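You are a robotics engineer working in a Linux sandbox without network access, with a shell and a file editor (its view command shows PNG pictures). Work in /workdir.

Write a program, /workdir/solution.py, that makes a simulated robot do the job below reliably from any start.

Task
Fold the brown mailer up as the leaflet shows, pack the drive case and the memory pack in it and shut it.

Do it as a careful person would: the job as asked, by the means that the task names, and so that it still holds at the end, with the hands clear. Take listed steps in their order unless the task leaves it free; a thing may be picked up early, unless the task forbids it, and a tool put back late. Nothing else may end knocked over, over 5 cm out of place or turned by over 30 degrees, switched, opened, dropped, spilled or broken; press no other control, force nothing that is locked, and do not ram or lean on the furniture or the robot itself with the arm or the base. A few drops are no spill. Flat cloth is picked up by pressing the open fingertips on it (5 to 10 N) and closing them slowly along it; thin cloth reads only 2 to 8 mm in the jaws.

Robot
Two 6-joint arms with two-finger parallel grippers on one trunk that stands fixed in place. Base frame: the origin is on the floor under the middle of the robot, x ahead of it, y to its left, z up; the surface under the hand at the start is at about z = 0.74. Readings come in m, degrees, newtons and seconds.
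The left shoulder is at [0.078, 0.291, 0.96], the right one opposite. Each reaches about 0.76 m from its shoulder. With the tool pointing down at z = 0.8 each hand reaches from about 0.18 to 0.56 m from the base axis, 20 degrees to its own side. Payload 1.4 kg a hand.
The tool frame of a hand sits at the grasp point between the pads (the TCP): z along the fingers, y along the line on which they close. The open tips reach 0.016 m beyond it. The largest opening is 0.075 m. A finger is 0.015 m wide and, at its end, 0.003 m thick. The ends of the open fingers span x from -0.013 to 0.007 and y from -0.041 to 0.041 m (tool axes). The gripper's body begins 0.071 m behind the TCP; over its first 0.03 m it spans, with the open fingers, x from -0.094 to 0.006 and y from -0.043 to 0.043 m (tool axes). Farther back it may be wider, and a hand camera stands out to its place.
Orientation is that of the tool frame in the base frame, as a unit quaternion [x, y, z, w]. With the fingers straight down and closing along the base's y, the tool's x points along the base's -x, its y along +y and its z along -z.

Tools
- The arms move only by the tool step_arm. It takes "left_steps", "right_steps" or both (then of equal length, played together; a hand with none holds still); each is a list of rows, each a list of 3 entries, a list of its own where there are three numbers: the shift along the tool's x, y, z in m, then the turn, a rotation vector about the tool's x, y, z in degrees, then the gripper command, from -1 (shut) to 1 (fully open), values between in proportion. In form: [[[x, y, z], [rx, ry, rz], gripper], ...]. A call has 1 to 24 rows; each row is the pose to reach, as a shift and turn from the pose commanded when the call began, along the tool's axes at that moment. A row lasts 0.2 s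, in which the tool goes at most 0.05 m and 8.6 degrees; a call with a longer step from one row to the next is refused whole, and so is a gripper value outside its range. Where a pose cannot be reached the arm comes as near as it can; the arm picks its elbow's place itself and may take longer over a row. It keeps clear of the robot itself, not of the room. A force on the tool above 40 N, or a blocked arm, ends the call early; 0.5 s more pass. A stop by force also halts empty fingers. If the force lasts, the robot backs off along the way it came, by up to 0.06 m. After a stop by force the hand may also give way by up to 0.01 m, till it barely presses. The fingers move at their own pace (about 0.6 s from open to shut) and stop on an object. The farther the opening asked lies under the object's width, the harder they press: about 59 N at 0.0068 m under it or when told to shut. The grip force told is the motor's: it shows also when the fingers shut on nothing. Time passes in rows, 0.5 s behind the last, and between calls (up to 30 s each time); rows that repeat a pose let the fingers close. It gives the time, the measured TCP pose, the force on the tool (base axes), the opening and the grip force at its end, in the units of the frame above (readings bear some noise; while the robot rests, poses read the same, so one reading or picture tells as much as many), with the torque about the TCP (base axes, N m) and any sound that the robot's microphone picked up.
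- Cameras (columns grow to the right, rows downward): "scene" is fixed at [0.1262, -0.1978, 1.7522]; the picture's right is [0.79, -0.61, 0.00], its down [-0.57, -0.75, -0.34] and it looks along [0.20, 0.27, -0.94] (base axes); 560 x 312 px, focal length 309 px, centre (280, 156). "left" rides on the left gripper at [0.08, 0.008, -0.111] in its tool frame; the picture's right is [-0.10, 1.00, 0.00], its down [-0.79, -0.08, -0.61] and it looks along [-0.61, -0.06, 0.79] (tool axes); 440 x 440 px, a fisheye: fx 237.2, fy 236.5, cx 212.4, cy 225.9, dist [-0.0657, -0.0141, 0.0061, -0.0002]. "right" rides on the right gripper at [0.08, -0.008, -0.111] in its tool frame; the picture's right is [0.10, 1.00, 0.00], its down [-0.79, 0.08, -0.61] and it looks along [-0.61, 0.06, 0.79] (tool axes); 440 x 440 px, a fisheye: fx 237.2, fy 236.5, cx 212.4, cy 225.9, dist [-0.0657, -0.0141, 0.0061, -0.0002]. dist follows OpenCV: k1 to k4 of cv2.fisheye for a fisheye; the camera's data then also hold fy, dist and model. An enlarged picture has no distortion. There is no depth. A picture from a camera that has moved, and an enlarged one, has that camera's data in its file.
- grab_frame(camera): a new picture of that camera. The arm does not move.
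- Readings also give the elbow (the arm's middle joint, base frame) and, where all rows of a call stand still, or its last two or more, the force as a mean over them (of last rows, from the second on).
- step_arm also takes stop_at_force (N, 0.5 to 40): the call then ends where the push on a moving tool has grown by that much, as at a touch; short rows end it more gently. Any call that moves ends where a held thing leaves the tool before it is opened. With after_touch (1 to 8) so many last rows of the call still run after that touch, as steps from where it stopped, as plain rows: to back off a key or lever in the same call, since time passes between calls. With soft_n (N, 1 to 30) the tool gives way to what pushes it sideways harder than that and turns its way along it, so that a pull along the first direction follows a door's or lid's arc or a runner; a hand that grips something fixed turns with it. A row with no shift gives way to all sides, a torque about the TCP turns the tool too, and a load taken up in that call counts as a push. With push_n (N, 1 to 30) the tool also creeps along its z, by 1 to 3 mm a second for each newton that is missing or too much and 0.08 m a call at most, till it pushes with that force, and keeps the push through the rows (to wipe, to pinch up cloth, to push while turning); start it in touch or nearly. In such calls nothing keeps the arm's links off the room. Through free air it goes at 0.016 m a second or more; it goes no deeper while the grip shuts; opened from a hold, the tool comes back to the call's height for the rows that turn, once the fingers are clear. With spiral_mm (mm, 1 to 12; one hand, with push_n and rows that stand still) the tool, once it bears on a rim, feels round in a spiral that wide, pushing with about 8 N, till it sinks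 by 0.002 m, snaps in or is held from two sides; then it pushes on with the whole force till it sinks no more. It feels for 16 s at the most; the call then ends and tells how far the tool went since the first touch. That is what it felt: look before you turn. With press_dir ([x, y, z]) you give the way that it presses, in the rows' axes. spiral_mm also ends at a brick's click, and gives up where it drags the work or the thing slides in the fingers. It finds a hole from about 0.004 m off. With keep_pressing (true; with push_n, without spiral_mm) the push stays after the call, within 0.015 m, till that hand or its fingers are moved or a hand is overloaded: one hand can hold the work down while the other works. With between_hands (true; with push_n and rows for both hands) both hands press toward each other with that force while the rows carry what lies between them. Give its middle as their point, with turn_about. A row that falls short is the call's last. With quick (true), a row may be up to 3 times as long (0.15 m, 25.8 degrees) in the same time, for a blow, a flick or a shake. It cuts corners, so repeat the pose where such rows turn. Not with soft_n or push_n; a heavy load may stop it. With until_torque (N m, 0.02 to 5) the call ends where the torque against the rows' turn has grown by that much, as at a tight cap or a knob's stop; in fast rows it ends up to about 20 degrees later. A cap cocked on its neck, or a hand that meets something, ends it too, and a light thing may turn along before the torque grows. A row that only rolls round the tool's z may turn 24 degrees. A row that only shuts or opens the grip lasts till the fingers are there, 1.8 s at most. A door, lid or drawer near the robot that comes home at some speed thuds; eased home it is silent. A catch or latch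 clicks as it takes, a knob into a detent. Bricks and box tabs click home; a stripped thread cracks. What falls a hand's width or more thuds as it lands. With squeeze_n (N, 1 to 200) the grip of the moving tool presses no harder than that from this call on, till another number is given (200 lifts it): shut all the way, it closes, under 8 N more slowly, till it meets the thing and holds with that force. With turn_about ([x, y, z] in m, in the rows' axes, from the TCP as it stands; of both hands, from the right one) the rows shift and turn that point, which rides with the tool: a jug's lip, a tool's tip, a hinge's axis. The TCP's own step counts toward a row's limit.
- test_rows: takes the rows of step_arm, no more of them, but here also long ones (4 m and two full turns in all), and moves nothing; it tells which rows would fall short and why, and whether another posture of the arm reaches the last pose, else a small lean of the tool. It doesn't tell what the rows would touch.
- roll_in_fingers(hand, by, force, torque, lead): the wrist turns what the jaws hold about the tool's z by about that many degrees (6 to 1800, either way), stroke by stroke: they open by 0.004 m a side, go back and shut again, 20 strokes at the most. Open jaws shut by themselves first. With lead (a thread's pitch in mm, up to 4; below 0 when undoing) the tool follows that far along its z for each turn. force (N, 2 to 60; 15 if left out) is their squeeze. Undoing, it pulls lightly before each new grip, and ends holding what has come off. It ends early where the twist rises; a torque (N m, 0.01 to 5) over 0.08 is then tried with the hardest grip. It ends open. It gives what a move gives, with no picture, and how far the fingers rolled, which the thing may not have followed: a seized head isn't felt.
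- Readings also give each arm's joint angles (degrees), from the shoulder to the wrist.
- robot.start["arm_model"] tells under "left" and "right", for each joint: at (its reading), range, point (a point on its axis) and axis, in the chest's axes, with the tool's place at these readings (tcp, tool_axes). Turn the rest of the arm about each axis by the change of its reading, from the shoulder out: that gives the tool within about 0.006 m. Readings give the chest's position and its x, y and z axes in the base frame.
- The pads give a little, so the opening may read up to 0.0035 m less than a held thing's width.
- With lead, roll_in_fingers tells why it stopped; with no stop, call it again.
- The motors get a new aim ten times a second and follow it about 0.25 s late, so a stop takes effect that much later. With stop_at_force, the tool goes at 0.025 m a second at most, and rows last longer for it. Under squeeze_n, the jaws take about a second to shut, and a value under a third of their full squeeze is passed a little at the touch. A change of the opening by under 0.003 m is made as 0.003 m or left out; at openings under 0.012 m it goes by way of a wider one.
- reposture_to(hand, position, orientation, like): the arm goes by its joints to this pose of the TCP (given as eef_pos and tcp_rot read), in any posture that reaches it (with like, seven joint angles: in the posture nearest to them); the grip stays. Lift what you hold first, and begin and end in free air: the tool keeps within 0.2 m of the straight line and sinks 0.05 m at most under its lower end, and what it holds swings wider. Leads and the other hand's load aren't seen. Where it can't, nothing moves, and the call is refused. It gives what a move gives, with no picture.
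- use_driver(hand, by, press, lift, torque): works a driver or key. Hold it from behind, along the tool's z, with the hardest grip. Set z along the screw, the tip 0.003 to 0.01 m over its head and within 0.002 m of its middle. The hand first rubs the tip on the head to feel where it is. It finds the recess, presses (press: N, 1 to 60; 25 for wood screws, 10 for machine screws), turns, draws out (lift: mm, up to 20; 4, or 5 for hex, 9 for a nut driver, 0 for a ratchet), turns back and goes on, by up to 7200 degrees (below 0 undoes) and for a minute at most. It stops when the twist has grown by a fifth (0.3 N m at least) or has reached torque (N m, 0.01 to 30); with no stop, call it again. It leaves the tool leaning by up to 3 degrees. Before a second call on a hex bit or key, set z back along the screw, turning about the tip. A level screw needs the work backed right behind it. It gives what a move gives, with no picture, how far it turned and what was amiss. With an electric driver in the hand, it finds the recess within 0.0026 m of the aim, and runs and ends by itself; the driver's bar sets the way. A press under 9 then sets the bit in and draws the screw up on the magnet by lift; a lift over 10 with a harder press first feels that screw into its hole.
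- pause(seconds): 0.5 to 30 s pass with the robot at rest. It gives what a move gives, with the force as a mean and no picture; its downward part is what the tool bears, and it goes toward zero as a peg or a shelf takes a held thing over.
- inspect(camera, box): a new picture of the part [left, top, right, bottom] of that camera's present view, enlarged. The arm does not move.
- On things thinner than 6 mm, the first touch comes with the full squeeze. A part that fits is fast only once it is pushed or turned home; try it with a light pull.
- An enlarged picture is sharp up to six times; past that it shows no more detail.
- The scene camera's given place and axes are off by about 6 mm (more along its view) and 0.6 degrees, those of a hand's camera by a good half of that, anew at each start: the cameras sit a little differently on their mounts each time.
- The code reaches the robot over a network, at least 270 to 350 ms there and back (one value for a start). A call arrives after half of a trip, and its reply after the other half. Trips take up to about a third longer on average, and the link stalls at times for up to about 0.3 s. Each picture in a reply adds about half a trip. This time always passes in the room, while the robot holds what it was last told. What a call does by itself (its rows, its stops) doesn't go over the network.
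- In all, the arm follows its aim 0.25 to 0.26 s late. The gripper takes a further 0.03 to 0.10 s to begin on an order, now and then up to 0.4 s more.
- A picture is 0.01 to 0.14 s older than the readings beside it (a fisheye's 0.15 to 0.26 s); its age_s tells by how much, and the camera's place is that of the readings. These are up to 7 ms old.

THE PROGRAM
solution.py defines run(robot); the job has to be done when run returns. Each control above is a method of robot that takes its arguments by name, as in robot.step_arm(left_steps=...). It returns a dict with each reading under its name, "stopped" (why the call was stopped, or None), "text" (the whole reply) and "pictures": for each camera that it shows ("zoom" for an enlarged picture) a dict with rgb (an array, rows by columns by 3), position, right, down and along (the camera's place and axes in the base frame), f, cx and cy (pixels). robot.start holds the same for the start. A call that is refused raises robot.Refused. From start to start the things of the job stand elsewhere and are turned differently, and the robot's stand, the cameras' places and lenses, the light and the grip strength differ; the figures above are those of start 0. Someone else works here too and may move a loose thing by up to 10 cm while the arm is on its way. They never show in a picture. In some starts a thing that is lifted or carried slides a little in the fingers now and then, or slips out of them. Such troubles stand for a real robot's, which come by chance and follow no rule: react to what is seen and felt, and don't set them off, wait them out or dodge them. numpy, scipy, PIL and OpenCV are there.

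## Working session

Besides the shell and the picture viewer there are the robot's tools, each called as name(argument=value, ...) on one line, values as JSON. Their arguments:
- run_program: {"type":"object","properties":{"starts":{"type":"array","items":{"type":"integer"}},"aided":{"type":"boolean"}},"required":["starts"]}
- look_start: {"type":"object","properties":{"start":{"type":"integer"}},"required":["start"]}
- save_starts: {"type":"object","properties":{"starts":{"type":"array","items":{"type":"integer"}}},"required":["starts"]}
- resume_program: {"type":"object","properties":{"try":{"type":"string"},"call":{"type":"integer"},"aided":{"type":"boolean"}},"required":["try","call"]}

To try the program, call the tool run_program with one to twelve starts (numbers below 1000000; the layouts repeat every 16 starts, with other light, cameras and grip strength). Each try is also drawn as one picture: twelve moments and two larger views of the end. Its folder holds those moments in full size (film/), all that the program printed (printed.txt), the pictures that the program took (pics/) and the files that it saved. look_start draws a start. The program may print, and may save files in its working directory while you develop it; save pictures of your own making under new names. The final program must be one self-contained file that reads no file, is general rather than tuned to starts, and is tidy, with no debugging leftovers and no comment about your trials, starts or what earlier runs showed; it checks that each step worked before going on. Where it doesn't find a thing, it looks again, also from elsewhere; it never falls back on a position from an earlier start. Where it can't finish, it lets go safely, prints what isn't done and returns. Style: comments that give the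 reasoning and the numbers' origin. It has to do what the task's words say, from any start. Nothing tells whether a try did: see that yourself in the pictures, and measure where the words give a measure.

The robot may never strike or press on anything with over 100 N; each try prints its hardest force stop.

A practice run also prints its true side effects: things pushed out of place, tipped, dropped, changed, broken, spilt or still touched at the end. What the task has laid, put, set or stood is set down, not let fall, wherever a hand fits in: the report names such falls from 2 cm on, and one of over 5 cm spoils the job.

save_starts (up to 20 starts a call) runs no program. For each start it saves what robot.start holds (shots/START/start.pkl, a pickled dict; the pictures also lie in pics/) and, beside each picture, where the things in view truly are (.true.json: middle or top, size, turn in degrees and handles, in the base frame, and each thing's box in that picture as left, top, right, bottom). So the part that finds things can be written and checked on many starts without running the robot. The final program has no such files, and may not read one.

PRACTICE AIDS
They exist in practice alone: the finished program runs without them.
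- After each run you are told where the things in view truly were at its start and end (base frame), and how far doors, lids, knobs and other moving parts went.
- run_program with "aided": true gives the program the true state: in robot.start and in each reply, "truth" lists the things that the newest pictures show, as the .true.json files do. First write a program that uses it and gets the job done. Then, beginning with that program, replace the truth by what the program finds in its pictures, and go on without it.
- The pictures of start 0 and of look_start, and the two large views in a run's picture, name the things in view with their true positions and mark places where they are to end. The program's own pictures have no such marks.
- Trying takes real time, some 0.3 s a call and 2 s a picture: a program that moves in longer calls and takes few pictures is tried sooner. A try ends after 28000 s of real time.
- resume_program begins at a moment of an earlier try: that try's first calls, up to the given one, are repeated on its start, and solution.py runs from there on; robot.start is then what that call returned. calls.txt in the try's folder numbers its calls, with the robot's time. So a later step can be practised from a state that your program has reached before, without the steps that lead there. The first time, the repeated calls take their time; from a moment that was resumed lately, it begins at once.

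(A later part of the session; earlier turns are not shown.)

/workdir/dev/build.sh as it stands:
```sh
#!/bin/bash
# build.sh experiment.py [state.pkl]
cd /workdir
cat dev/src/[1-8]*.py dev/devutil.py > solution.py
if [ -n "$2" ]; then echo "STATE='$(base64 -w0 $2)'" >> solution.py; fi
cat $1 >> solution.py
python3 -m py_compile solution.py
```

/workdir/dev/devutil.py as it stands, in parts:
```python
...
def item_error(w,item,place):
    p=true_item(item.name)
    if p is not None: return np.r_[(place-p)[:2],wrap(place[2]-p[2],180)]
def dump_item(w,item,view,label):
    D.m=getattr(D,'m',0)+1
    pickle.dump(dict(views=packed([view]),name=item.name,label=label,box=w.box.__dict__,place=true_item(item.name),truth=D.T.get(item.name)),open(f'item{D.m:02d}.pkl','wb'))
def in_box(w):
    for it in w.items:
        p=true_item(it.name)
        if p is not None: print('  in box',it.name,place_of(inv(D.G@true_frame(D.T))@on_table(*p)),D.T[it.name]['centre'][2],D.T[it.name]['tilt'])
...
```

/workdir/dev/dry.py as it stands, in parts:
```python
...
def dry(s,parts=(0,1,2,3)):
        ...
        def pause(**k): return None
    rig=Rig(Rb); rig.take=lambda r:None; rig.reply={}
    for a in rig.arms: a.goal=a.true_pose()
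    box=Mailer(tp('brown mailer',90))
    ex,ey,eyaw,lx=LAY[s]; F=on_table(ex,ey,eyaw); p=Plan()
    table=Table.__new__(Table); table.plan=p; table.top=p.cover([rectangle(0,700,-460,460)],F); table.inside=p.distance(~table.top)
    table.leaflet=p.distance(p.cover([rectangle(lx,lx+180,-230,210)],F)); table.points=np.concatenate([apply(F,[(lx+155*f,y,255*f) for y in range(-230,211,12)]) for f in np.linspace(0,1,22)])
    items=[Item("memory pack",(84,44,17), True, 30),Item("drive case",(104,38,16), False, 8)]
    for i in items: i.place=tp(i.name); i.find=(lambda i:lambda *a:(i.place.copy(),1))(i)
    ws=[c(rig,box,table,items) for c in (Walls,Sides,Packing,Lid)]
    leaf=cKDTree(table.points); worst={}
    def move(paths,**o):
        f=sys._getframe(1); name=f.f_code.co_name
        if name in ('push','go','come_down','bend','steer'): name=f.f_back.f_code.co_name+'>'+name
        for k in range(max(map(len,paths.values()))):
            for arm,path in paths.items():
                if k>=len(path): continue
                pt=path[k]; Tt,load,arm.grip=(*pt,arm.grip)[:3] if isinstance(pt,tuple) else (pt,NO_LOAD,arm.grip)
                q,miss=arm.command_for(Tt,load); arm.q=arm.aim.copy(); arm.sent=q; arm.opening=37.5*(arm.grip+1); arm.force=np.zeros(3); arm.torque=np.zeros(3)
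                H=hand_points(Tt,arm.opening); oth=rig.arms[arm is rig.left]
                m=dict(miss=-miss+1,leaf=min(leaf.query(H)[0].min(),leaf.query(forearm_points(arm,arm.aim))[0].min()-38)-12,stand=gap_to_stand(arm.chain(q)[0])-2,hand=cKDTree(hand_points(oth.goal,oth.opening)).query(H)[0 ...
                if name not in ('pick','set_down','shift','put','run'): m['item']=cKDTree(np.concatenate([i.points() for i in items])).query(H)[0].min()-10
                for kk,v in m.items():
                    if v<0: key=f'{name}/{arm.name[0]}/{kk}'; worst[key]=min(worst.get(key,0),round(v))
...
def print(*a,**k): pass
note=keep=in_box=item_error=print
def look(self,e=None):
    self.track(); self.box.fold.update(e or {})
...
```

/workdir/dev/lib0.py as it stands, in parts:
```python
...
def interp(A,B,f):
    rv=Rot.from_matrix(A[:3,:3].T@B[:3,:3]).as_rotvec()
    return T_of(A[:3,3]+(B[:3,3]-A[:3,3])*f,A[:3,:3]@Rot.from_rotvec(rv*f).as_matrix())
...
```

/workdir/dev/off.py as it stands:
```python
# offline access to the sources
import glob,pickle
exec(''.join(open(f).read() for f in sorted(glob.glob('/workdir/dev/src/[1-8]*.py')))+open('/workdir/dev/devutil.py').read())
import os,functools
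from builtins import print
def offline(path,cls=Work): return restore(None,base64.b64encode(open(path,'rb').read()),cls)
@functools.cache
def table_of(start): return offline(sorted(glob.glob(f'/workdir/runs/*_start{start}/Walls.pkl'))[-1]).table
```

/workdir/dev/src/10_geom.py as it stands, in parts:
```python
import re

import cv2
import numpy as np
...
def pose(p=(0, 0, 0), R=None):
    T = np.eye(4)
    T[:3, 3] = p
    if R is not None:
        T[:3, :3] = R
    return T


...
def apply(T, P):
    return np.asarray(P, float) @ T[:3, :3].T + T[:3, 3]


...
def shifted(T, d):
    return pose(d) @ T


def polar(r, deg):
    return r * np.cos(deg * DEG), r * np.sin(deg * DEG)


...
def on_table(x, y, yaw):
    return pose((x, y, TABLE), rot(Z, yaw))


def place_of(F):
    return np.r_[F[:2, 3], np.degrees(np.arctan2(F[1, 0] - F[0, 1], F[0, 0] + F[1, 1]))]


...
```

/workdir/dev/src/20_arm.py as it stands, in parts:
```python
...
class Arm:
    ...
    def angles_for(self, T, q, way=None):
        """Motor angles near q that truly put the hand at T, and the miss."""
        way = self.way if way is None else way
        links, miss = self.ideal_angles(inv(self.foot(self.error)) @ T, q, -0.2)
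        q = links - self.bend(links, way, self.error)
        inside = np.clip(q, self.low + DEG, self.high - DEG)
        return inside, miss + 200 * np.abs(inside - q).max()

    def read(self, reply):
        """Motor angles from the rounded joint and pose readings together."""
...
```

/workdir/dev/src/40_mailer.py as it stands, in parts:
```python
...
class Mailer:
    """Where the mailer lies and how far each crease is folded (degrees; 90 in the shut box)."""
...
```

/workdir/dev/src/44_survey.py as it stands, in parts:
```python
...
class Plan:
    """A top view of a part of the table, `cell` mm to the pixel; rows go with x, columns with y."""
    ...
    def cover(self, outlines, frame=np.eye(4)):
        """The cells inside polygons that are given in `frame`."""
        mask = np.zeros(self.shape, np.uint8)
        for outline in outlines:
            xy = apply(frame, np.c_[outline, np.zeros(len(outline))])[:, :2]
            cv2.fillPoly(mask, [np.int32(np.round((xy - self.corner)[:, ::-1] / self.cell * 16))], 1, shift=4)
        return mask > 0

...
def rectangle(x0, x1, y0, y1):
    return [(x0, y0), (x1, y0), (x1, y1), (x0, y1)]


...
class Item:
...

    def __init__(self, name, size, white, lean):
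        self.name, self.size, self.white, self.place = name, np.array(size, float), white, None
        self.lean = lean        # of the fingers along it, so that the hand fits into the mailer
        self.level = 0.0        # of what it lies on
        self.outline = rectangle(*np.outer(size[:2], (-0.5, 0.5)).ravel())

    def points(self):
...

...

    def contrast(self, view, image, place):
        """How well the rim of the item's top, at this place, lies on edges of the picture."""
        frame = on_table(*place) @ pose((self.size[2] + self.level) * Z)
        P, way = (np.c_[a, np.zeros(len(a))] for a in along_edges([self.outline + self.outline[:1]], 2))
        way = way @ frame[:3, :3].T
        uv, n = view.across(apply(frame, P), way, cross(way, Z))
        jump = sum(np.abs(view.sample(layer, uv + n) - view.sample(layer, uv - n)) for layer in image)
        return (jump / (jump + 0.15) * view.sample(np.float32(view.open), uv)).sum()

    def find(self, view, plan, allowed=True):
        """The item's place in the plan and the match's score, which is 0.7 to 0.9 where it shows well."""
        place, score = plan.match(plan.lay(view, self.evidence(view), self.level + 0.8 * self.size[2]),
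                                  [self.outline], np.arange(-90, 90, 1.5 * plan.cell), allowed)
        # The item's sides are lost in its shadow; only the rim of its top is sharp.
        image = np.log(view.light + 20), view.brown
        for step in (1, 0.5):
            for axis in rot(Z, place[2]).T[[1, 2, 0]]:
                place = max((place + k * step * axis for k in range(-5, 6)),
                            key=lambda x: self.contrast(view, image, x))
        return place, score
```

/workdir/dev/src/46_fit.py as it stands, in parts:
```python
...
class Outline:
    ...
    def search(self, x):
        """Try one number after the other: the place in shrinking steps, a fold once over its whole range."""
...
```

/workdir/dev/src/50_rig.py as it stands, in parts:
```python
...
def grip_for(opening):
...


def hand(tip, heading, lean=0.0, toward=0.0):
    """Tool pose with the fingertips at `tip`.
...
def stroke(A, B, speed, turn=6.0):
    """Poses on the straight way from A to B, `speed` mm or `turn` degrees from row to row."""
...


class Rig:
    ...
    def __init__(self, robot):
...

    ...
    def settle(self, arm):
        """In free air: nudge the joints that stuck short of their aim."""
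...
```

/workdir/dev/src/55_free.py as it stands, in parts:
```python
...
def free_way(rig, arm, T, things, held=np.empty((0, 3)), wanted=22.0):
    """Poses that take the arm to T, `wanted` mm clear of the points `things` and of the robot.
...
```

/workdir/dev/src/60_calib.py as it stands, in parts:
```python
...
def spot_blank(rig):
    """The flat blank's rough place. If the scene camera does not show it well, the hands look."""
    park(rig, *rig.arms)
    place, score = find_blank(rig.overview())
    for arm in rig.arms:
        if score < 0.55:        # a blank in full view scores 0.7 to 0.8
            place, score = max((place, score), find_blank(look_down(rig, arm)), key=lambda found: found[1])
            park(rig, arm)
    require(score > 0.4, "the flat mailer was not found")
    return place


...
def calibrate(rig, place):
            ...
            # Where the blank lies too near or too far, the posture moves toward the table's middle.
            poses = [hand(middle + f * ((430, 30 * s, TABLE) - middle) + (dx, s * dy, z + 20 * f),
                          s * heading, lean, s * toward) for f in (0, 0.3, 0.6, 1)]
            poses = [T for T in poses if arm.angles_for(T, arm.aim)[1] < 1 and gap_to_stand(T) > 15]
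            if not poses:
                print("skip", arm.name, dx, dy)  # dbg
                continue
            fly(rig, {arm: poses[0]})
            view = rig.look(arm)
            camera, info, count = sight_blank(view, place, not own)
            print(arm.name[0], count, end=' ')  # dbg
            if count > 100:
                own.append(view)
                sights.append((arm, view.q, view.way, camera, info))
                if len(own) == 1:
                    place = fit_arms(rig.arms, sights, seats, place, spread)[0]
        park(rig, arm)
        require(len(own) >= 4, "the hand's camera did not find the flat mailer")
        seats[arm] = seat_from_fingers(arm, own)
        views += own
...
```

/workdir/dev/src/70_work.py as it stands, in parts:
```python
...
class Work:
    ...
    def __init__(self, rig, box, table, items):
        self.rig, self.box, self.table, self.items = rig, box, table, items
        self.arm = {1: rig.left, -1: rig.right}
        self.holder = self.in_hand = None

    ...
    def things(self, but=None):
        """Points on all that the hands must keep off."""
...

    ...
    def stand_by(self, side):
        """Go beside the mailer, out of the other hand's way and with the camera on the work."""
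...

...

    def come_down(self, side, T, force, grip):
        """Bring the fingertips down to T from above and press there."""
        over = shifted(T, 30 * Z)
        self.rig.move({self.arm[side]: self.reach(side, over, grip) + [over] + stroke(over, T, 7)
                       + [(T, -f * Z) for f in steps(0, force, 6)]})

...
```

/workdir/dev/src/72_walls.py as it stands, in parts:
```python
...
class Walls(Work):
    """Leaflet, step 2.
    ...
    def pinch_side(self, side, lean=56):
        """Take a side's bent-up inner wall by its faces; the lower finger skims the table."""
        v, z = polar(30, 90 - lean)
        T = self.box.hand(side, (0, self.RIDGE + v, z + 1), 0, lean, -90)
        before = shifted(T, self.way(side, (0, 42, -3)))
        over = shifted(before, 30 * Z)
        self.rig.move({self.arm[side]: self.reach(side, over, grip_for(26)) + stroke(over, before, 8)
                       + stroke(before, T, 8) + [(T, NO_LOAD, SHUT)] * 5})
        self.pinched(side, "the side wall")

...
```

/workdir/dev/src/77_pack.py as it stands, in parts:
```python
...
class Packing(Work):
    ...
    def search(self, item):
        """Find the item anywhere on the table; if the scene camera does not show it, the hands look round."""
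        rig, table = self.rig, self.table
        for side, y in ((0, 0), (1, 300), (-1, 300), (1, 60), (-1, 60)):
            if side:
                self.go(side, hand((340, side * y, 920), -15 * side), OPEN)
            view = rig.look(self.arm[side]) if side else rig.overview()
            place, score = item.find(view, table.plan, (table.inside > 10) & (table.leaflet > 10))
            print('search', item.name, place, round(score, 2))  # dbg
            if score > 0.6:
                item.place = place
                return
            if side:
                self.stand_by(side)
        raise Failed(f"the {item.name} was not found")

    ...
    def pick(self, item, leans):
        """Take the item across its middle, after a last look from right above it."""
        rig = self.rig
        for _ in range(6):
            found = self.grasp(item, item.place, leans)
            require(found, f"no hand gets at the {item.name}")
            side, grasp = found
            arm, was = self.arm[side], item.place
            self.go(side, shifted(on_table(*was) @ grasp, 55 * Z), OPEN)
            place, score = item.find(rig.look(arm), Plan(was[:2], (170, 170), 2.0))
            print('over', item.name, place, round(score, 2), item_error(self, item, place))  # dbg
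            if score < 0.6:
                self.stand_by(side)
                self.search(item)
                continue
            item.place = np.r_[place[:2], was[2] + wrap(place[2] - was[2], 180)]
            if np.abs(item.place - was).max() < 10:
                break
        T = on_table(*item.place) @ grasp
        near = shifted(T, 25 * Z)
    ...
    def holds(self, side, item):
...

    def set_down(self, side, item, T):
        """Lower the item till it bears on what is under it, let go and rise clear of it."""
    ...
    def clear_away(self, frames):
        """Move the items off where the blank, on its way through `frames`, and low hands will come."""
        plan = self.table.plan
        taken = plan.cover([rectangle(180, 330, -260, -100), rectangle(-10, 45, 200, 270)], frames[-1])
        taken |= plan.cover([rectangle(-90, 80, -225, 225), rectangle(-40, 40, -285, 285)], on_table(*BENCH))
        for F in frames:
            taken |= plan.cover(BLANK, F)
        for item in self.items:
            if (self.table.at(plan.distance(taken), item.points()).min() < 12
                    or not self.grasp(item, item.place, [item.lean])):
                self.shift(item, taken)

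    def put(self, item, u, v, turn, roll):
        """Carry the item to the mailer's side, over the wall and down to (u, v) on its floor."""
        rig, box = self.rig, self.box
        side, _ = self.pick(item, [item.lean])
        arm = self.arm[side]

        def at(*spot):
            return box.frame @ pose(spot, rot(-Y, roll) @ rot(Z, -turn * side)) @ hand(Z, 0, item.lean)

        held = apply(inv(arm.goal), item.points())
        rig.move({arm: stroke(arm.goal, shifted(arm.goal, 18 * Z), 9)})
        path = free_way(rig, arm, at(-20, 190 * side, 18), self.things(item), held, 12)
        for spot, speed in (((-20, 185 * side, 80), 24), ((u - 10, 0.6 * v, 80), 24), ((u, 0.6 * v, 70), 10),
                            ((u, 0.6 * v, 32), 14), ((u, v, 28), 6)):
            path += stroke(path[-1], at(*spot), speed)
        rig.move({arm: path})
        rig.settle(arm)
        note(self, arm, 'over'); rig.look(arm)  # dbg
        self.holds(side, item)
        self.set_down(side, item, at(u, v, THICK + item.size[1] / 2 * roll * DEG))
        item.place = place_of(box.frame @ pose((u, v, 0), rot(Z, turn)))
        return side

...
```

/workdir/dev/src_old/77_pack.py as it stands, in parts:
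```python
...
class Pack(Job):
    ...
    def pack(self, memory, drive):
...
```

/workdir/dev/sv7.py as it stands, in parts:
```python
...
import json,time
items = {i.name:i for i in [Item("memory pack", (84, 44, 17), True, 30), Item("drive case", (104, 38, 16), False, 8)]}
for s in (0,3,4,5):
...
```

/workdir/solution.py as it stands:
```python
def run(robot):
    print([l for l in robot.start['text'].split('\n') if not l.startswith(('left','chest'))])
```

```bash
cd /workdir && cat > dev/sub.py <<'E'
def sub(f,a,b,n=1):
    f=f if '/' in f else __import__('glob').glob(f'/workdir/dev/src/{f}*')[0]
    s=open(f).read(); assert s.count(a)>=1,(f,a); open(f,'w').write(s.replace(a,b) if n==0 else s.replace(a,b,n))
def cut(f,a,b,new):
    """replace from the text a up to (not including) the text b (None: the end)"""
    f=f if '/' in f else __import__('glob').glob(f'/workdir/dev/src/{f}*')[0]
    s=open(f).read(); i=s.index(a); j=len(s) if b is None else s.index(b,i+1); open(f,'w').write(s[:i]+new+s[j:])
E
python3 - <<'E'
exec(open('/workdir/dev/sub.py').read())
sub('44','''        self.level = 0.0        # of what it lies on
''','')
sub('44','''    def contrast(self, view, image, place):
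        """How well the rim of the item's top, at this place, lies on edges of the picture."""
        frame = on_table(*place) @ pose((self.size[2] + self.level) * Z)
''','''    def contrast(self, view, image, frame):
        """How well the rim of the item's top, about the origin of `frame`, lies on edges of the picture."""
''')
sub('44','def find(self, view, plan, allowed=True):','def find(self, view, plan, allowed=True, level=0.0):')
sub('44','self.level + 0.8','level + 0.8')
sub('44','self.contrast(view, image, x))','self.contrast(view, image, shifted(on_table(*x), (level + self.size[2]) * Z)))')
sub('70','''    def come_down(self''','''    def back_off(self):
        """Let go of everything and stand by. A hand that is held up tries the next way out."""
        self.rig.carrying, self.holder = False, None
        for side, arm in self.arm.items():
            T, grip = arm.goal, grip_for(min(arm.opening + 16, 75))
            with suppress(Failed):
                self.rig.move({arm: [(T, arm.load / 2), T] + [(T, NO_LOAD, grip)] * 3}, squeeze_n=200)
            for out in (-50 * T[:3, 2], 50 * Z):
                with suppress(Failed):
                    self.rig.move({arm: stroke(arm.goal, shifted(arm.goal, out), 12)})
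                    break
        for side in self.arm:
            with suppress(Failed):
                self.stand_by(side)

    def keep_trying(self, step, *arguments, times=3):
        """Run a step; after a failure the hands let go and it begins anew, with `self.again` one higher."""
        for self.again in range(times - 1):
            try:
                return step(*arguments)
            except Failed as why:
                print(f"Trying again, as {why}.")
                self.back_off()
        self.again = times - 1
        return step(*arguments)

    def come_down(self''')
sub('70','self.holder = self.in_hand = None','self.holder, self.in_hand, self.again = None, None, 0')
sub('10','import re\n','import re\nfrom contextlib import suppress\n')
sub('77','score > 0.6:','score > 0.55:'); sub('77','score < 0.6:','score < 0.55:')
sub('77','''            place, score = item.find(rig.look(arm), Plan(was[:2], (170, 170), 2.0))
''','''            view = rig.look(arm)
            place, score = item.find(view, Plan(was[:2], (170, 170), 2.0))
            dump_item(self, item, view, 'over')  # dbg
''')
cut('77','    def put(self',None,'''    def in_box(self, item, side, *spot, turn=0.0):
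        """The hand that has the item at a spot of the mailer; it leans away from the lid."""
        R = rot(-Y, item.roll) @ rot(Z, turn - item.turn * side)
        return self.box.frame @ pose(spot, R) @ hand(Z, 0, item.lean)

    def look_inside(self, item, side):
        """Look into the mailer from above. Returns the item's place on its floor, or None."""
        box = self.box
        self.go(side, box.hand(side, (-15, -25, 105), -90), OPEN)
        self.look()
        plan, view = Plan(box.place[:2], (130, 160), 2.0), self.rig.look(self.arm[side])
        place, score = item.find(view, plan, plan.cover([rectangle(-45, 45, -70, 70)], box.frame), THICK)
        dump_item(self, item, view, 'inside'); in_box(self)  # dbg
        print('inside', place_of(inv(box.frame) @ on_table(*place)), round(score, 2), item_error(self, item, place))  # dbg
        return place_of(inv(box.frame) @ on_table(*place))

    def put(self, item, u, v):
        """Carry the item to the mailer's side, over the wall and down to just above (u, v) on its floor."""
        rig = self.rig
        side, _ = self.pick(item, [item.lean])
        arm = self.arm[side]
        held = apply(inv(arm.goal), item.points())

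        def through(first, *legs):
            path = first
            for *spot, speed in legs:
                path += stroke(path[-1], self.in_box(item, side, *spot), speed)
            rig.move({arm: path})

        rig.move({arm: stroke(arm.goal, shifted(arm.goal, 18 * Z), 9)})
        through(free_way(rig, arm, self.in_box(item, side, -20, 200 * side, 18), self.things(item), held, 12),
                (-20, 195 * side, 95, 24), (u - 10, 0.6 * v, 95, 24))
        self.look()
        through([arm.goal], (u - 5, 0.6 * v, 95, 12), (u, 0.6 * v, 74, 10))
        rig.settle(arm)
        through([arm.goal], (u, 0.6 * v, 40, 10))
        rig.settle(arm)
        through([arm.goal], (u, v, 28, 6))
        rig.settle(arm)
        note(self, arm, 'over')  # dbg
        self.holds(side, item)
        return side

    def pack_memory(self, end):
        """The memory pack goes crosswise to one end."""
        rig, box, item = self.rig, self.box, self.items[0]
        if self.again:
            self.search(item)
        side = self.put(item, 3, 28 * end)
        self.set_down(side, item, self.in_box(item, side, 3, 28 * end, THICK))
        item.place = None

        # The open fingers have no room nearer to the wall, so they shut and push the pack on.
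        def finger(v, z):
            return box.hand(end, (3, v, z), 0, item.lean)

        arm = self.arm[side]
        rig.move({arm: [(finger(-6, 34), NO_LOAD, SHUT)] * 4 + stroke(finger(-6, 34), finger(-6, 10), 8)
                  + stroke(finger(-6, 10), finger(29, 10), 5)})
        rig.settle(arm)
        rig.move({arm: [finger(17, 10)] + stroke(finger(17, 10), shifted(finger(17, 90), self.way(1, -25 * X)), 20)})
        self.look_inside(item, side)
        self.stand_by(side)

    def pack_drive(self, end):
        """The drive case goes lengthwise to the other end, and is then slid up to the pack."""
        rig, item = self.rig, self.items[1]
        if self.again:
            self.search(item)
        side = self.put(item, 11, 27 * end)
        arm, level = self.arm[side], THICK + item.size[1] / 2 * item.roll * DEG
        rig.move({arm: stroke(arm.goal, self.in_box(item, side, 11, 27 * end, level + 5), 5)})
        self.set_down(side, item, self.in_box(item, side, 11, 23 * end, level))
        item.place = None
        rig.move({arm: stroke(arm.goal, arm.goal @ pose(-70 * Z), 20)})
        self.look_inside(item, side)

    def run(self):
        for side in self.arm:
            self.stand_by(side)
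        self.look({"lid": 0})
        end = 1 if self.items[0].place[1] > 0 else -1
        self.keep_trying(self.pack_memory, end, times=5)
        self.keep_trying(self.pack_drive, -end, times=5)


''')
sub('44','''    def __init__(self, name, size, white, lean):''','''    def __init__(self, name, size, white, turn, lean, roll):''')
sub('44','''        self.lean = lean        # of the fingers along it, so that the hand fits into the mailer
''','''        self.turn = turn                    # of its long side in the mailer
        self.lean, self.roll = lean, roll   # of the fingers along and across it, so that the hand fits in
''')
for f in ('80','/workdir/dev/sv7.py'): sub(f,'True, 30)','True, 0, 30, 0)'); sub(f,'False, 8)','False, 90, 8, 14)')
sub('/workdir/dev/dry.py','True, 30)','True, 0, 30, 0)'); sub('/workdir/dev/dry.py','False, 8)','False, 90, 8, 14)')
sub('/workdir/dev/dry.py','note=keep=','dump_item=note=keep=')
sub('/workdir/dev/dry.py',"if name not in ('pick','set_down','shift','put','run'): m['item']=cKDTree(np.concatenate([i.points() for i in items]))","if name not in ('pick','set_down','shift','put','run','through'): m['item']=cKDTree(np.concatenate([[(0,0,0)]]+[i.points() for i in items if i.place is not None]))")
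sub('/workdir/dev/dry.py',"lambda *a:(i.place.copy(),1)","lambda *a:((box.place if i.place is None else i.place).copy(),1)")
E
echo "USE_TRUTH=False" > dev/x0.py
export OMP_NUM_THREADS=1; (timeout 500 python3 dev/dry.py 0123 0 1 3 5 > /tmp/d1 2>&1 &  timeout 500 python3 dev/dry.py 0123 7 8 9 12 > /tmp/d2 2>&1; wait); cat /tmp/d1 /tmp/d2
```

```text
0 375 mem->[ 320. -284.  250.] {}
1 380 dri->[512. 328. -10.] {'pinch_side/l/item': -2, 'get_under_side/l/item': -1}
3 365 dri->[404. 352. 170.] {'get_under_side/l/item': -1}
5 425 dri->[500. 340. 170.] {'pinch_side/l/miss': -67, 'pinch_side/l/item': -2, 'rise/l/miss': -9, 'get_under_side/l/item': -1}
7 340 mem->[ 332. -320.  190.] dri->[308. 292. -10.] {'pinch_side/l/miss': -48, 'rise/l/miss': -21, 'hold_floor>come_down/l/stand': -1}
8 430 dri->[536. 328. -10.] {'pinch_side/l/miss': -56, 'pinch_side/l/item': -2, 'rise/l/miss': -16}
9 335 dri->[560. 256. -10.] {'pinch_side/l/miss': -99, 'pinch_side/l/item': -3, 'let_go/l/miss': -9, 'rise/l/miss': -35, 'hold_floor>come_down/l/stand': -2}
12 390 mem->[ 488. -356.   10.] dri->[572. 256. 110.] {'pinch_side/l/item': -5, 'get_under_side/r/item': -2}
```

```bash
cd /workdir && grep -n -A10 "def pinch_side" runs/075_start0/solution.py | cut -c1-140; cat > /tmp/a.py <<'E'
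exec(open('/workdir/dev/off.py').read())
w=offline('runs/075_start0/Walls.pkl',Walls); a=w.rig.left; a.error=Arm.USUAL.copy()
for x in (335,350,365,380,400,430):
    w.box=Mailer((x,0,np.interp(x,(325,365),(-32,-15))))
    for hd in (0,):
        lean=56; v,z=polar(30,90-lean); T=w.box.hand(1,(0,160+v,z+1),hd,lean,-90+hd)
        q0=a.angles_for(w.box.hand(1,(0,220,40),0,5,-90),a.home)[0]
        out=[]
        for P in (T,shifted(T,w.way(1,(0,42,-3))),shifted(T,w.way(1,(0,42,27))),shifted(T,w.way(1,(0,40,90)))):
            q,m=a.angles_for(P,q0); out+=[(q/DEG).round(),round(m)]
        print(x,hd,*out)
E
python3 /tmp/a.py
```

```text
1405:    def pinch_side(self, side, depth=32, lean=42):
1406-        """Take a side's bent-up inner wall by its faces."""
1407-        box = self.box
1408-        bent = box.fold["top", side] + box.fold["inner", side]
1409-        v, z = polar(62 - depth, max(bent, 90 - lean))
1410-        T = box.hand(side, (0, self.RIDGE + v, z + 1), 0, lean, -90)
1411-        before = shifted(T, self.way(side, (0, *polar(depth + 15, bent))) + (polar(62 - depth, bent)[1] - z) * Z)
1412-        self.rig.move({self.arm[side]: self.reach(side, before, grip_for(26)) + stroke(before, T, 10)
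1413-                       + [(T, NO_LOAD, SHUT)] * 5})
1414-        self.pinched(side, "the side wall")
1415-
335 0 [  3.  77.  47.  87.  41. -40.] 1 [ -2.  93.  16.  87.  44. -45.] 59 [ -2.  85.  24.  87.  44. -45.] 110 [ -2.  77.  25.  87.  43. -45.] 159
350 0 [  0.  70.  62.  76.  39. -34.] 0 [ -5.  78.  47.  87.  42. -41.] 3 [ -5.  74.  48.  87.  42. -41.] 13 [ -4.  67.  47.  87.  41. -40.] 41
365 0 [ -2.  64.  74.  65.  37. -28.] 0 [ -7.  70.  64.  76.  40. -36.] 0 [ -7.  66.  64.  79.  40. -36.] 0 [ -7.  59.  63.  87.  39. -35.] 0
380 0 [ -2.  68.  67.  69.  37. -28.] 0 [ -7.  74.  55.  80.  39. -35.] 0 [ -7.  70.  56.  83.  39. -35.] 0 [ -7.  63.  54.  87.  39. -35.] 14
400 0 [ -2.  73.  56.  75.  37. -28.] 0 [ -7.  81.  40.  87.  39. -35.] 1 [ -7.  77.  42.  87.  39. -35.] 11 [ -6.  71.  39.  87.  39. -35.] 39
430 0 [ -2.  86.  29.  87.  37. -28.] 5 [ -6.  98.   5.  87.  39. -34.] 58 [ -6.  95.   3.  87.  39. -34.] 62 [ -6.  90.   3.  87.  39. -33.] 83
```

```bash
cd /workdir && python3 - <<'E'
exec(open('/workdir/dev/sub.py').read())
sub('72','''        T = self.box.hand(side, (0, self.RIDGE + v, z + 1), 0, lean, -90)
        before = shifted(T, self.way(side, (0, 42, -3)))
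''','''        T = self.box.hand(side, (0, self.RIDGE + v, z + 1), 0, lean, -90)
        T = T @ pose(TIP * Z, rot(-Y, 18)) @ pose(-TIP * Z)     # swung in the card's plane, for reach
        before = shifted(T, self.way(side, (-12, 42, -3)))
''')
sub('77','rectangle(-10, 45, 200, 270)','rectangle(-60, 45, 200, 290)')
sub('77','rectangle(-40, 40, -285, 285)','rectangle(-40, 55, -290, 290)')
E
export OMP_NUM_THREADS=1; (timeout 550 python3 dev/dry.py 0123 0 1 2 3 4 5 6 7 > /tmp/d1 2>&1 &  timeout 550 python3 dev/dry.py 0123 8 9 10 11 12 13 14 15 > /tmp/d2 2>&1; wait); cat /tmp/d1 /tmp/d2
```

```text
0 375 mem->[ 320. -284.  250.] {}
1 380 dri->[524. 340. -10.] {}
2 380 mem->[ 512. -368.  190.] dri->[536. 328. 170.] {}
3 365 dri->[404. 364. 170.] {'get_under_side/l/item': -1}
4 380 mem->[ 524. -368.  190.] dri->[392. 364. 170.] {}
5 425 dri->[548. 340. 170.] {}
6 380 dri->[572. 232. 110.] {}
7 340 mem->[ 332. -320.  190.] dri->[308. 292. -10.] {'hold_floor>come_down/l/stand': -1}
8 430 dri->[548. 340. -10.] {}
9 335 dri->[296. 292. -10.] {'hold_floor>come_down/l/stand': -2}
10 335 mem->[ 320. -284.   70.] {'hold_floor>come_down/l/stand': -2}
11 380 dri->[452. 364. -10.] {'get_under_side/r/item': -1}
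12 390 mem->[ 488. -356.   10.] dri->[572. 244. 110.] {'get_under_side/r/item': -2}
13 345 mem->[ 332. -320.   10.] {'hold_floor>come_down/l/stand': 0}
14 330 mem->[ 344. -380.   10.] {'hold_floor>come_down/l/stand': -3}
15 330 {'hold_floor>come_down/l/stand': -3}
```

```bash
cd /workdir && dev/build.sh dev/x0.py
```

```text
(no output)
```

run_program(starts=[1,3,7,8,9,14], aided=true)

```text
start 1: the program ran to its end; ended at 851 s after 445 calls; force stops 0; side effects: mailer lid is still touched; mailer right roll is still touched; mailer flap is still touched; picture: runs/083_start1/film.png
truly, at the start (base frame, m): brown mailer middle [0.447, -0.158, 0.741], turned -55.0 degrees; drive case middle [0.471, 0.293, 0.748], turned -29.0 degrees; brown mailer inside top [0.45, -0.156, 0.743], turned -55.0 degrees; memory pack middle [0.501, -0.435, 0.748], turned -10.0 degrees; brown mailer right front ear middle [0.444, -0.299, 0.741], turned to -0.0 degrees (shut 90.0, open 0.0); brown mailer front wall middle [0.378, -0.207, 0.741], turned to 0.0 degrees (shut 90.0, open 0.0)
truly, at the end (base frame, m): brown mailer middle [0.422, -0.008, 0.741], turned -89.0 degrees; drive case middle [0.431, 0.016, 0.751], turned -89.0 degrees; brown mailer inside top [0.426, -0.008, 0.743], turned -89.0 degrees; memory pack middle [0.427, -0.06, 0.751], turned 5.0 degrees; brown mailer right wall top middle [0.424, -0.097, 0.803], turned to 80.5 degrees (shut 90.0, open 0.0); brown mailer right lid wing middle [0.427, -0.09, 0.82], turned to 88.8 degrees (shut 90.0, open 0.0); brown mailer tuck flap middle [0.375, -0.009, 0.879], turned to 24.3 degrees (shut 90.0, open 0.0); brown mailer right outer wall middle [0.424, -0.101, 0.772], turned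 to 90.4 degrees (shut 90.0, open 0.0); brown mailer right inner wall middle [0.424, -0.094, 0.774], turned to 98.8 degrees (shut 90.0, open 0.0); brown mailer lid middle [0.44, -0.007, 0.837], turned to 53.0 degrees (shut 90.0, open 0.0); brown mailer right front ear middle [0.393, -0.098, 0.771], turned to 90.0 degrees (shut 90.0, open 0.0); brown mailer left lid wing middle [0.424, 0.075, 0.82], turned to 88.0 degrees (shut 90.0, open 0.0); brown mailer left wall top middle [0.42, 0.082, 0.803], turned to 80.0 degrees (shut 90.0, open 0.0); brown mailer front wall middle [0.367, -0.009, 0.772], turned to 89.5 degrees (shut 90.0, open 0.0); brown mailer left inner wall middle [0.42, 0.079, 0.774], turned to 99.2 degrees (shut 90.0, open 0.0); brown mailer left outer wall middle [0.42, 0.086, 0.772], turned to 89.6 degrees (shut 90.0, open 0.0)
truly, parts that move: brown mailer right front ear turns from 90 (shut) to 0 (open) degrees: -0 at the start, -25.2 to 143.1 on the way, 90 at the end; brown mailer front wall turns from 90 (shut) to 0 (open) degrees: 0 at the start, 0 to 145.4 on the way, 89.5 at the end; brown mailer right outer wall turns from 90 (shut) to 0 (open) degrees: -0 at the start, -0 to 90.4 on the way, 90.4 at the end; brown mailer right wall top turns from 90 (shut) to 0 (open) degrees: 0 at the start, 0 to 99.7 on the way, 80.5 at the end; brown mailer right inner wall turns from 90 (shut) to 0 (open) degrees: 0 at the start, 0 to 105.8 on the way, 98.8 at the end; brown mailer left front ear turns from 90 (shut) to 0 (open) degrees: -0 at the start, -25.2 to 143.9 on the way, 89.5 at the end; brown mailer right back ear turns from 90 (shut) to 0 (open) degrees: 0 at the start, -22.4 to 142.3 on the way, 90.1 at the end; brown mailer left inner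 wall turns from 90 (shut) to 0 (open) degrees: 0 at the start, 0 to 112.2 on the way, 99.2 at the end
FAILED the flap did not go in ['run']

start 3: the program ran to its end; ended at 759 s after 378 calls; force stops 0; side effects: mailer lid is still touched; mailer flap is still touched; mailer right dust is still touched; picture: runs/083_start3/film.png
truly, at the start (base frame, m): brown mailer middle [0.383, -0.011, 0.741], turned -83.0 degrees; drive case middle [0.408, 0.301, 0.748], turned -161.0 degrees; brown mailer inside top [0.387, -0.011, 0.743], turned -83.0 degrees; memory pack middle [0.384, -0.375, 0.748], turned -52.0 degrees; brown mailer right inner wall middle [0.408, -0.201, 0.741], turned to 0.0 degrees (shut 90.0, open 0.0); brown mailer right wall top middle [0.404, -0.168, 0.741], turned to 0.0 degrees (shut 90.0, open 0.0); brown mailer right front ear middle [0.316, -0.135, 0.741], turned to -0.0 degrees (shut 90.0, open 0.0); brown mailer right outer wall middle [0.4, -0.134, 0.741], turned to -0.0 degrees (shut 90.0, open 0.0); brown mailer left front ear middle [0.286, 0.091, 0.741], turned to -0.0 degrees (shut 90.0, open 0.0); brown mailer right back ear middle [0.481, -0.113, 0.741], turned to 0.0 degrees (shut 90.0, open 0.0); brown mailer left outer wall middle [0.367, 0.112, 0.741], turned to -0.0 degrees (shut 90.0, open 0.0); brown mailer left wall top middle [0.363, 0.145, 0.741], turned to 0.0 degrees (shut 90.0, open 0.0); brown mailer left inner wall middle [0.358, 0.178, 0.741], turned to 0.0 degrees (shut 90.0, open 0.0); brown mailer front wall middle [0.3, -0.022, 0.741], turned to 0.0 degrees (shut 90.0, open 0.0); brown mailer back wall middle [0.467, 0.0, 0.741], turned to -0.0 degrees (shut 90.0, open 0.0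); brown mailer left back ear middle [0.451, 0.112, 0.741], turned to 0.0 degrees (shut 90.0, open 0.0)
truly, at the end (base frame, m): brown mailer middle [0.428, 0.009, 0.751], turned -87.0 degrees; drive case middle [0.434, 0.034, 0.763], turned 95.0 degrees; brown mailer inside top [0.432, 0.009, 0.753], turned -87.0 degrees; memory pack middle [0.439, -0.041, 0.758], turned 8.0 degrees; brown mailer right lid wing middle [0.484, -0.1, 0.861], turned to 0.4 degrees (shut 90.0, open 0.0); brown mailer tuck flap middle [0.459, 0.001, 0.9], turned to 136.6 degrees (shut 90.0, open 0.0); brown mailer lid middle [0.478, 0.004, 0.868], turned to -2.7 degrees (shut 90.0, open 0.0); brown mailer left lid wing middle [0.45, 0.085, 0.873], turned to 88.3 degrees (shut 90.0, open 0.0); brown mailer right wall top middle [0.43, -0.085, 0.806], turned to 80.6 degrees (shut 90.0, open 0.0); brown mailer right inner wall middle [0.431, -0.08, 0.777], turned to 98.7 degrees (shut 90.0, open 0.0); brown mailer right outer wall middle [0.432, -0.086, 0.776], turned to 89.6 degrees (shut 90.0, open 0.0); brown mailer back wall middle [0.48, 0.01, 0.785], turned to 90.0 degrees (shut 90.0, open 0.0); brown mailer left wall top middle [0.419, 0.094, 0.818], turned to 80.3 degrees (shut 90.0, open 0.0); brown mailer left inner wall middle [0.421, 0.093, 0.789], turned to 99.0 degrees (shut 90.0, open 0.0); brown mailer left outer wall middle [0.421, 0.1, 0.788], turned to 89.6 degrees (shut 90.0, open 0.0); brown mailer front wall middle [0.373, 0.004, 0.778], turned to 90.2 degrees (shut 90.0, open 0.0)
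truly, parts that move: brown mailer right inner wall turns from 90 (shut) to 0 (open) degrees: 0 at the start, 0 to 106.7 on the way, 98.7 at the end; brown mailer right wall top turns from 90 (shut) to 0 (open) degrees: 0 at the start, 0 to 99.8 on the way, 80.6 at the end; brown mailer right front ear turns from 90 (shut) to 0 (open) degrees: -0 at the start, -26.9 to 142.2 on the way, 89.5 at the end; brown mailer right outer wall turns from 90 (shut) to 0 (open) degrees: -0 at the start, -0 to 90.5 on the way, 89.6 at the end; brown mailer left front ear turns from 90 (shut) to 0 (open) degrees: -0 at the start, -26.9 to 145.1 on the way, 89.5 at the end; brown mailer right back ear turns from 90 (shut) to 0 (open) degrees: 0 at the start, -24.7 to 139 on the way, 89.5 at the end; brown mailer left outer wall turns from 90 (shut) to 0 (open) degrees: -0 at the start, -0.1 to 90.5 on the way, 89.6 at the end; brown mailer left wall top turns from 90 (shut) to 0 (open) degrees: 0 at the start, 0 to 98.2 on the way, 80.3 at the end
FAILED the fingers missed the flap ['run', 'pinch_flap', 'pinched']

start 7: the program ran to its end; ended at 556 s after 270 calls; force stops 0; side effects: mailer right side is still touched; mailer right inner is still touched; mailer left side is still touched; mailer left inner is still touched; picture: runs/083_start7/film.png
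truly, at the start (base frame, m): brown mailer middle [0.348, -0.015, 0.741], turned -97.0 degrees; drive case middle [0.354, 0.273, 0.748], turned 0.0 degrees; brown mailer inside top [0.352, -0.015, 0.743], turned -97.0 degrees; memory pack middle [0.382, -0.293, 0.748], turned -162.0 degrees; brown mailer right inner wall middle [0.323, -0.204, 0.741], turned to 0.0 degrees (shut 90.0, open 0.0); brown mailer left inner wall middle [0.373, 0.175, 0.741], turned to 0.0 degrees (shut 90.0, open 0.0); brown mailer right wall top middle [0.328, -0.171, 0.741], turned to 0.0 degrees (shut 90.0, open 0.0); brown mailer left wall top middle [0.369, 0.142, 0.741], turned to 0.0 degrees (shut 90.0, open 0.0); brown mailer right outer wall middle [0.332, -0.138, 0.741], turned to -0.0 degrees (shut 90.0, open 0.0); brown mailer left front ear middle [0.28, 0.109, 0.741], turned to -0.0 degrees (shut 90.0, open 0.0); yellow plug middle [0.532, -0.685, 0.745], turned -90.0 degrees; brown mailer right front ear middle [0.251, -0.117, 0.741], turned to -0.0 degrees (shut 90.0, open 0.0)
truly, at the end (base frame, m): brown mailer middle [0.429, 0.012, 0.741], turned -89.0 degrees; drive case middle [0.311, 0.296, 0.748], turned -10.0 degrees; brown mailer inside top [0.433, 0.012, 0.743], turned -89.0 degrees; memory pack middle [0.339, -0.318, 0.748], turned -170.0 degrees; brown mailer left front ear middle [0.397, 0.102, 0.771], turned to 89.9 degrees (shut 90.0, open 0.0); brown mailer right front ear middle [0.4, -0.078, 0.771], turned to 90.0 degrees (shut 90.0, open 0.0); brown mailer right inner wall middle [0.43, -0.07, 0.775], turned to 97.6 degrees (shut 90.0, open 0.0); brown mailer right outer wall middle [0.43, -0.081, 0.772], turned to 90.4 degrees (shut 90.0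, open 0.0); brown mailer left inner wall middle [0.427, 0.099, 0.774], turned to 99.5 degrees (shut 90.0, open 0.0); brown mailer left outer wall middle [0.427, 0.105, 0.772], turned to 90.4 degrees (shut 90.0, open 0.0); brown mailer right wall top middle [0.43, -0.077, 0.804], turned to 73.3 degrees (shut 90.0, open 0.0); brown mailer left wall top middle [0.427, 0.102, 0.803], turned to 81.0 degrees (shut 90.0, open 0.0); brown mailer right back ear middle [0.461, -0.077, 0.771], turned to 90.0 degrees (shut 90.0, open 0.0); brown mailer front wall middle [0.375, 0.011, 0.772], turned to 90.1 degrees (shut 90.0, open 0.0); brown mailer right lid wing middle [0.487, -0.091, 0.855], turned to 0.0 degrees (shut 90.0, open 0.0); brown mailer left lid wing middle [0.483, 0.118, 0.855], turned to 1.4 degrees (shut 90.0, open 0.0)
truly, parts that move: brown mailer right inner wall turns from 90 (shut) to 0 (open) degrees: 0 at the start, 0 to 97.6 on the way, 97.6 at the end; brown mailer left inner wall turns from 90 (shut) to 0 (open) degrees: 0 at the start, 0 to 110.6 on the way, 99.5 at the end; brown mailer right wall top turns from 90 (shut) to 0 (open) degrees: 0 at the start, 0 to 99.8 on the way, 73.3 at the end; brown mailer left wall top turns from 90 (shut) to 0 (open) degrees: 0 at the start, 0 to 97.7 on the way, 81 at the end; brown mailer right outer wall turns from 90 (shut) to 0 (open) degrees: -0 at the start, -0 to 90.4 on the way, 90.4 at the end; brown mailer left front ear turns from 90 (shut) to 0 (open) degrees: -0 at the start, -25.8 to 143.6 on the way, 89.9 at the end; brown mailer right front ear turns from 90 (shut) to 0 (open) degrees: -0 at the start, -25.8 to 144 on the way, 90 at the end; brown mailer right back ear turns from 90 (shut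) to 0 (open) degrees: 0 at the start, -21.9 to 144.6 on the way, 90 at the end
FAILED the side wall did not close round the ears ['run', 'close', 'roll_side']

start 8: the program ran to its end; ended at 817 s after 424 calls; force stops 1, the hardest at 69 N; side effects: mailer on the floor; picture: runs/083_start8/film.png
truly, at the start (base frame, m): brown mailer middle [0.458, -0.07, 0.741], turned -81.0 degrees; drive case middle [0.533, 0.308, 0.748], turned 57.0 degrees; brown mailer inside top [0.462, -0.069, 0.743], turned -81.0 degrees; memory pack middle [0.542, -0.396, 0.748], turned 146.0 degrees; brown mailer right inner wall middle [0.489, -0.258, 0.741], turned to 0.0 degrees (shut 90.0, open 0.0); brown mailer right front ear middle [0.394, -0.195, 0.741], turned to -0.0 degrees (shut 90.0, open 0.0); brown mailer right wall top middle [0.484, -0.226, 0.741], turned to 0.0 degrees (shut 90.0, open 0.0); brown mailer left inner wall middle [0.427, 0.119, 0.741], turned to 0.0 degrees (shut 90.0, open 0.0)
truly, at the end (base frame, m): brown mailer middle [0.316, -0.008, 0.032], turned -136.0 degrees; drive case middle [0.361, -0.01, 0.021], turned -136.0 degrees; brown mailer inside top [0.319, -0.011, 0.031], turned -136.0 degrees; memory pack middle [0.288, -0.053, 0.035], turned 129.0 degrees
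truly, parts that move: brown mailer right inner wall turns from 90 (shut) to 0 (open) degrees: 0 at the start, 0 to 111.7 on the way, 90.9 at the end; brown mailer right front ear turns from 90 (shut) to 0 (open) degrees: -0 at the start, -25.4 to 143.9 on the way, 89.5 at the end; brown mailer right wall top turns from 90 (shut) to 0 (open) degrees: 0 at the start, 0 to 99.8 on the way, 88.7 at the end; brown mailer left inner wall turns from 90 (shut) to 0 (open) degrees: 0 at the start, 0 to 109.7 on the way, 86.3 at the end; brown mailer right outer wall turns from 90 (shut) to 0 (open) degrees: -0 at the start, -0 to 90.5 on the way, 89.6 at the end; brown mailer front wall turns from 90 (shut) to 0 (open) degrees: 0 at the start, 0 to 145.5 on the way, 90.5 at the end; brown mailer right back ear turns from 90 (shut) to 0 (open) degrees: 0 at the start, -21.9 to 140.8 on the way, 89.5 at the end; brown mailer left wall top turns from 90 (shut) to 0 (open) degrees: 0 at the start, 0 to 98.1 on the way, 93 at the end
FAILED the drive case was not found ['run', 'keep_trying', 'pack_drive']

start 9: the program ran to its end; ended at 910 s after 463 calls; force stops 0; side effects: none; picture: runs/083_start9/film.png
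truly, at the start (base frame, m): brown mailer middle [0.341, -0.098, 0.741], turned -129.0 degrees; drive case middle [0.426, 0.233, 0.748], turned 14.0 degrees; brown mailer inside top [0.344, -0.101, 0.743], turned -129.0 degrees; memory pack middle [0.328, -0.467, 0.748], turned -17.0 degrees; brown mailer right back ear middle [0.333, -0.239, 0.741], turned to 0.0 degrees (shut 90.0, open 0.0); brown mailer right outer wall middle [0.262, -0.194, 0.741], turned to -0.0 degrees (shut 90.0, open 0.0); brown mailer right wall top middle [0.241, -0.221, 0.741], turned to 0.0 degrees (shut 90.0, open 0.0); brown mailer right lid wing middle [0.405, -0.286, 0.741], turned to 0.0 degrees (shut 90.0, open 0.0); brown mailer right inner wall middle [0.22, -0.246, 0.741], turned to 0.0 degrees (shut 90.0, open 0.0); brown mailer back wall middle [0.406, -0.152, 0.741], turned to -0.0 degrees (shut 90.0, open 0.0); brown mailer lid middle [0.47, -0.204, 0.741], turned to -0.0 degrees (shut 90.0, open 0.0); brown mailer right front ear middle [0.204, -0.134, 0.741], turned to -0.0 degrees (shut 90.0, open 0.0); brown mailer front wall middle [0.276, -0.045, 0.741], turned to 0.0 degrees (shut 90.0, open 0.0); brown mailer tuck flap middle [0.532, -0.255, 0.741], turned to -0.0 degrees (shut 90.0, open 0.0); brown mailer left back ear middle [0.477, -0.063, 0.741], turned to 0.0 degrees (shut 90.0, open 0.0); brown mailer left lid wing middle [0.537, -0.124, 0.741], turned to 0.0 degrees (shut 90.0, open 0.0)
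truly, at the end (base frame, m): brown mailer right wall top middle [0.43, -0.093, 0.803], turned to 80.8 degrees (shut 90.0, open 0.0); brown mailer left wall top middle [0.43, 0.087, 0.803], turned to 81.2 degrees (shut 90.0, open 0.0); brown mailer right outer wall middle [0.43, -0.096, 0.772], turned to 89.6 degrees (shut 90.0, open 0.0); brown mailer right inner wall middle [0.43, -0.089, 0.774], turned to 98.4 degrees (shut 90.0, open 0.0); brown mailer left outer wall middle [0.43, 0.091, 0.772], turned to 89.6 degrees (shut 90.0, open 0.0); brown mailer right lid wing middle [0.431, -0.085, 0.778], turned to 89.0 degrees (shut 90.0, open 0.0); brown mailer left inner wall middle [0.43, 0.083, 0.774], turned to 98.1 degrees (shut 90.0, open 0.0); brown mailer left lid wing middle [0.431, 0.079, 0.778], turned to 89.0 degrees (shut 90.0, open 0.0); brown mailer lid middle [0.43, -0.003, 0.8], turned to 91.2 degrees (shut 90.0, open 0.0); brown mailer tuck flap middle [0.379, -0.003, 0.771], turned to 88.4 degrees (shut 90.0, open 0.0); brown mailer front wall middle [0.376, -0.003, 0.772], turned to 89.2 degrees (shut 90.0, open 0.0); brown mailer back wall middle [0.483, -0.003, 0.772], turned to 91.2 degrees (shut 90.0, open 0.0); mailer leaflet middle [0.723, -0.141, 0.873], turned -98.0 degrees
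truly, parts that move: brown mailer right back ear turns from 90 (shut) to 0 (open) degrees: 0 at the start, -25.1 to 140.3 on the way, 89.5 at the end; brown mailer right outer wall turns from 90 (shut) to 0 (open) degrees: -0 at the start, -0 to 90.4 on the way, 89.6 at the end; brown mailer right wall top turns from 90 (shut) to 0 (open) degrees: 0 at the start, 0 to 99.8 on the way, 80.8 at the end; brown mailer right lid wing turns from 90 (shut) to 0 (open) degrees: 0 at the start, 0 to 148.1 on the way, 89 at the end; brown mailer right inner wall turns from 90 (shut) to 0 (open) degrees: 0 at the start, -0.1 to 106.4 on the way, 98.4 at the end; brown mailer back wall turns from 90 (shut) to 0 (open) degrees: -0 at the start, -0.1 to 146.8 on the way, 91.2 at the end; brown mailer lid turns from 90 (shut) to 0 (open) degrees: -0 at the start, -1.7 to 91.3 on the way, 91.2 at the end; brown mailer right front ear turns from 90 (shut) to 0 (open) degrees: -0 at the start, -27.9 to 143.2 on the way, 89.5 at the end

start 14: the program ran to its end; ended at 751 s after 374 calls; force stops 0; side effects: none; picture: runs/083_start14/film.png
truly, at the start (base frame, m): brown mailer middle [0.34, -0.059, 0.741], turned -136.0 degrees; drive case middle [0.331, 0.363, 0.748], turned 44.0 degrees; brown mailer inside top [0.343, -0.062, 0.743], turned -136.0 degrees; memory pack middle [0.355, -0.35, 0.748], turned 66.0 degrees; brown mailer right back ear middle [0.316, -0.197, 0.741], turned to 0.0 degrees (shut 90.0, open 0.0); brown mailer right lid wing middle [0.381, -0.252, 0.741], turned to 0.0 degrees (shut 90.0, open 0.0); brown mailer right outer wall middle [0.251, -0.145, 0.741], turned to -0.0 degrees (shut 90.0, open 0.0); brown mailer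 back wall middle [0.399, -0.12, 0.741], turned to -0.0 degrees (shut 90.0, open 0.0); brown mailer right wall top middle [0.227, -0.168, 0.741], turned to 0.0 degrees (shut 90.0, open 0.0); brown mailer lid middle [0.456, -0.179, 0.741], turned to -0.0 degrees (shut 90.0, open 0.0); brown mailer front wall middle [0.282, 0.002, 0.741], turned to 0.0 degrees (shut 90.0, open 0.0); brown mailer right inner wall middle [0.203, -0.191, 0.741], turned to 0.0 degrees (shut 90.0, open 0.0); brown mailer left front ear middle [0.365, 0.08, 0.741], turned to -0.0 degrees (shut 90.0, open 0.0); brown mailer tuck flap middle [0.511, -0.236, 0.741], turned to -0.0 degrees (shut 90.0, open 0.0); brown mailer right front ear middle [0.201, -0.078, 0.741], turned to -0.0 degrees (shut 90.0, open 0.0); brown mailer left outer wall middle [0.43, 0.027, 0.741], turned to -0.0 degrees (shut 90.0, open 0.0)
truly, at the end (base frame, m): brown mailer middle [0.421, -0.006, 0.741], turned -90.0 degrees; drive case middle [0.428, 0.019, 0.751], turned -89.0 degrees; brown mailer inside top [0.425, -0.006, 0.743], turned -90.0 degrees; memory pack middle [0.426, -0.056, 0.751], turned 4.0 degrees; brown mailer right lid wing middle [0.476, -0.11, 0.855], turned to 0.0 degrees (shut 90.0, open 0.0); brown mailer left lid wing middle [0.475, 0.099, 0.855], turned to 1.4 degrees (shut 90.0, open 0.0); brown mailer right wall top middle [0.422, -0.096, 0.803], turned to 80.4 degrees (shut 90.0, open 0.0); brown mailer left wall top middle [0.421, 0.084, 0.803], turned to 81.4 degrees (shut 90.0, open 0.0); brown mailer right outer wall middle [0.422, -0.1, 0.772], turned to 89.6 degrees (shut 90.0, open 0.0); brown mailer right inner wall middle [0.422, -0.092, 0.774], turned to 98.9 degrees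 (shut 90.0, open 0.0); brown mailer left outer wall middle [0.421, 0.087, 0.772], turned to 89.6 degrees (shut 90.0, open 0.0); brown mailer left inner wall middle [0.421, 0.08, 0.774], turned to 97.9 degrees (shut 90.0, open 0.0); brown mailer lid middle [0.476, -0.006, 0.855], turned to 0.6 degrees (shut 90.0, open 0.0); brown mailer tuck flap middle [0.476, -0.006, 0.934], turned to 0.3 degrees (shut 90.0, open 0.0); brown mailer front wall middle [0.367, -0.006, 0.772], turned to 89.1 degrees (shut 90.0, open 0.0); brown mailer back wall middle [0.476, -0.006, 0.772], turned to 89.3 degrees (shut 90.0, open 0.0)
truly, parts that move: brown mailer right back ear turns from 90 (shut) to 0 (open) degrees: 0 at the start, -23.4 to 145.9 on the way, 89.5 at the end; brown mailer right lid wing turns from 90 (shut) to 0 (open) degrees: 0 at the start, 0 to 0 on the way, 0 at the end; brown mailer right outer wall turns from 90 (shut) to 0 (open) degrees: -0 at the start, -0 to 90.4 on the way, 89.6 at the end; brown mailer back wall turns from 90 (shut) to 0 (open) degrees: -0 at the start, -0.1 to 146.2 on the way, 89.3 at the end; brown mailer right wall top turns from 90 (shut) to 0 (open) degrees: 0 at the start, 0 to 98.6 on the way, 80.4 at the end; brown mailer lid turns from 90 (shut) to 0 (open) degrees: -0 at the start, -0 to 10.1 on the way, 0.6 at the end; brown mailer front wall turns from 90 (shut) to 0 (open) degrees: 0 at the start, 0 to 147.3 on the way, 89.1 at the end; brown mailer right inner wall turns from 90 (shut) to 0 (open) degrees: 0 at the start, -0.1 to 106.6 on the way, 98.9 at the end
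FAILED no hand gets at the drive case ['run', 'keep_trying', 'pack_drive', 'put', 'pick']
```

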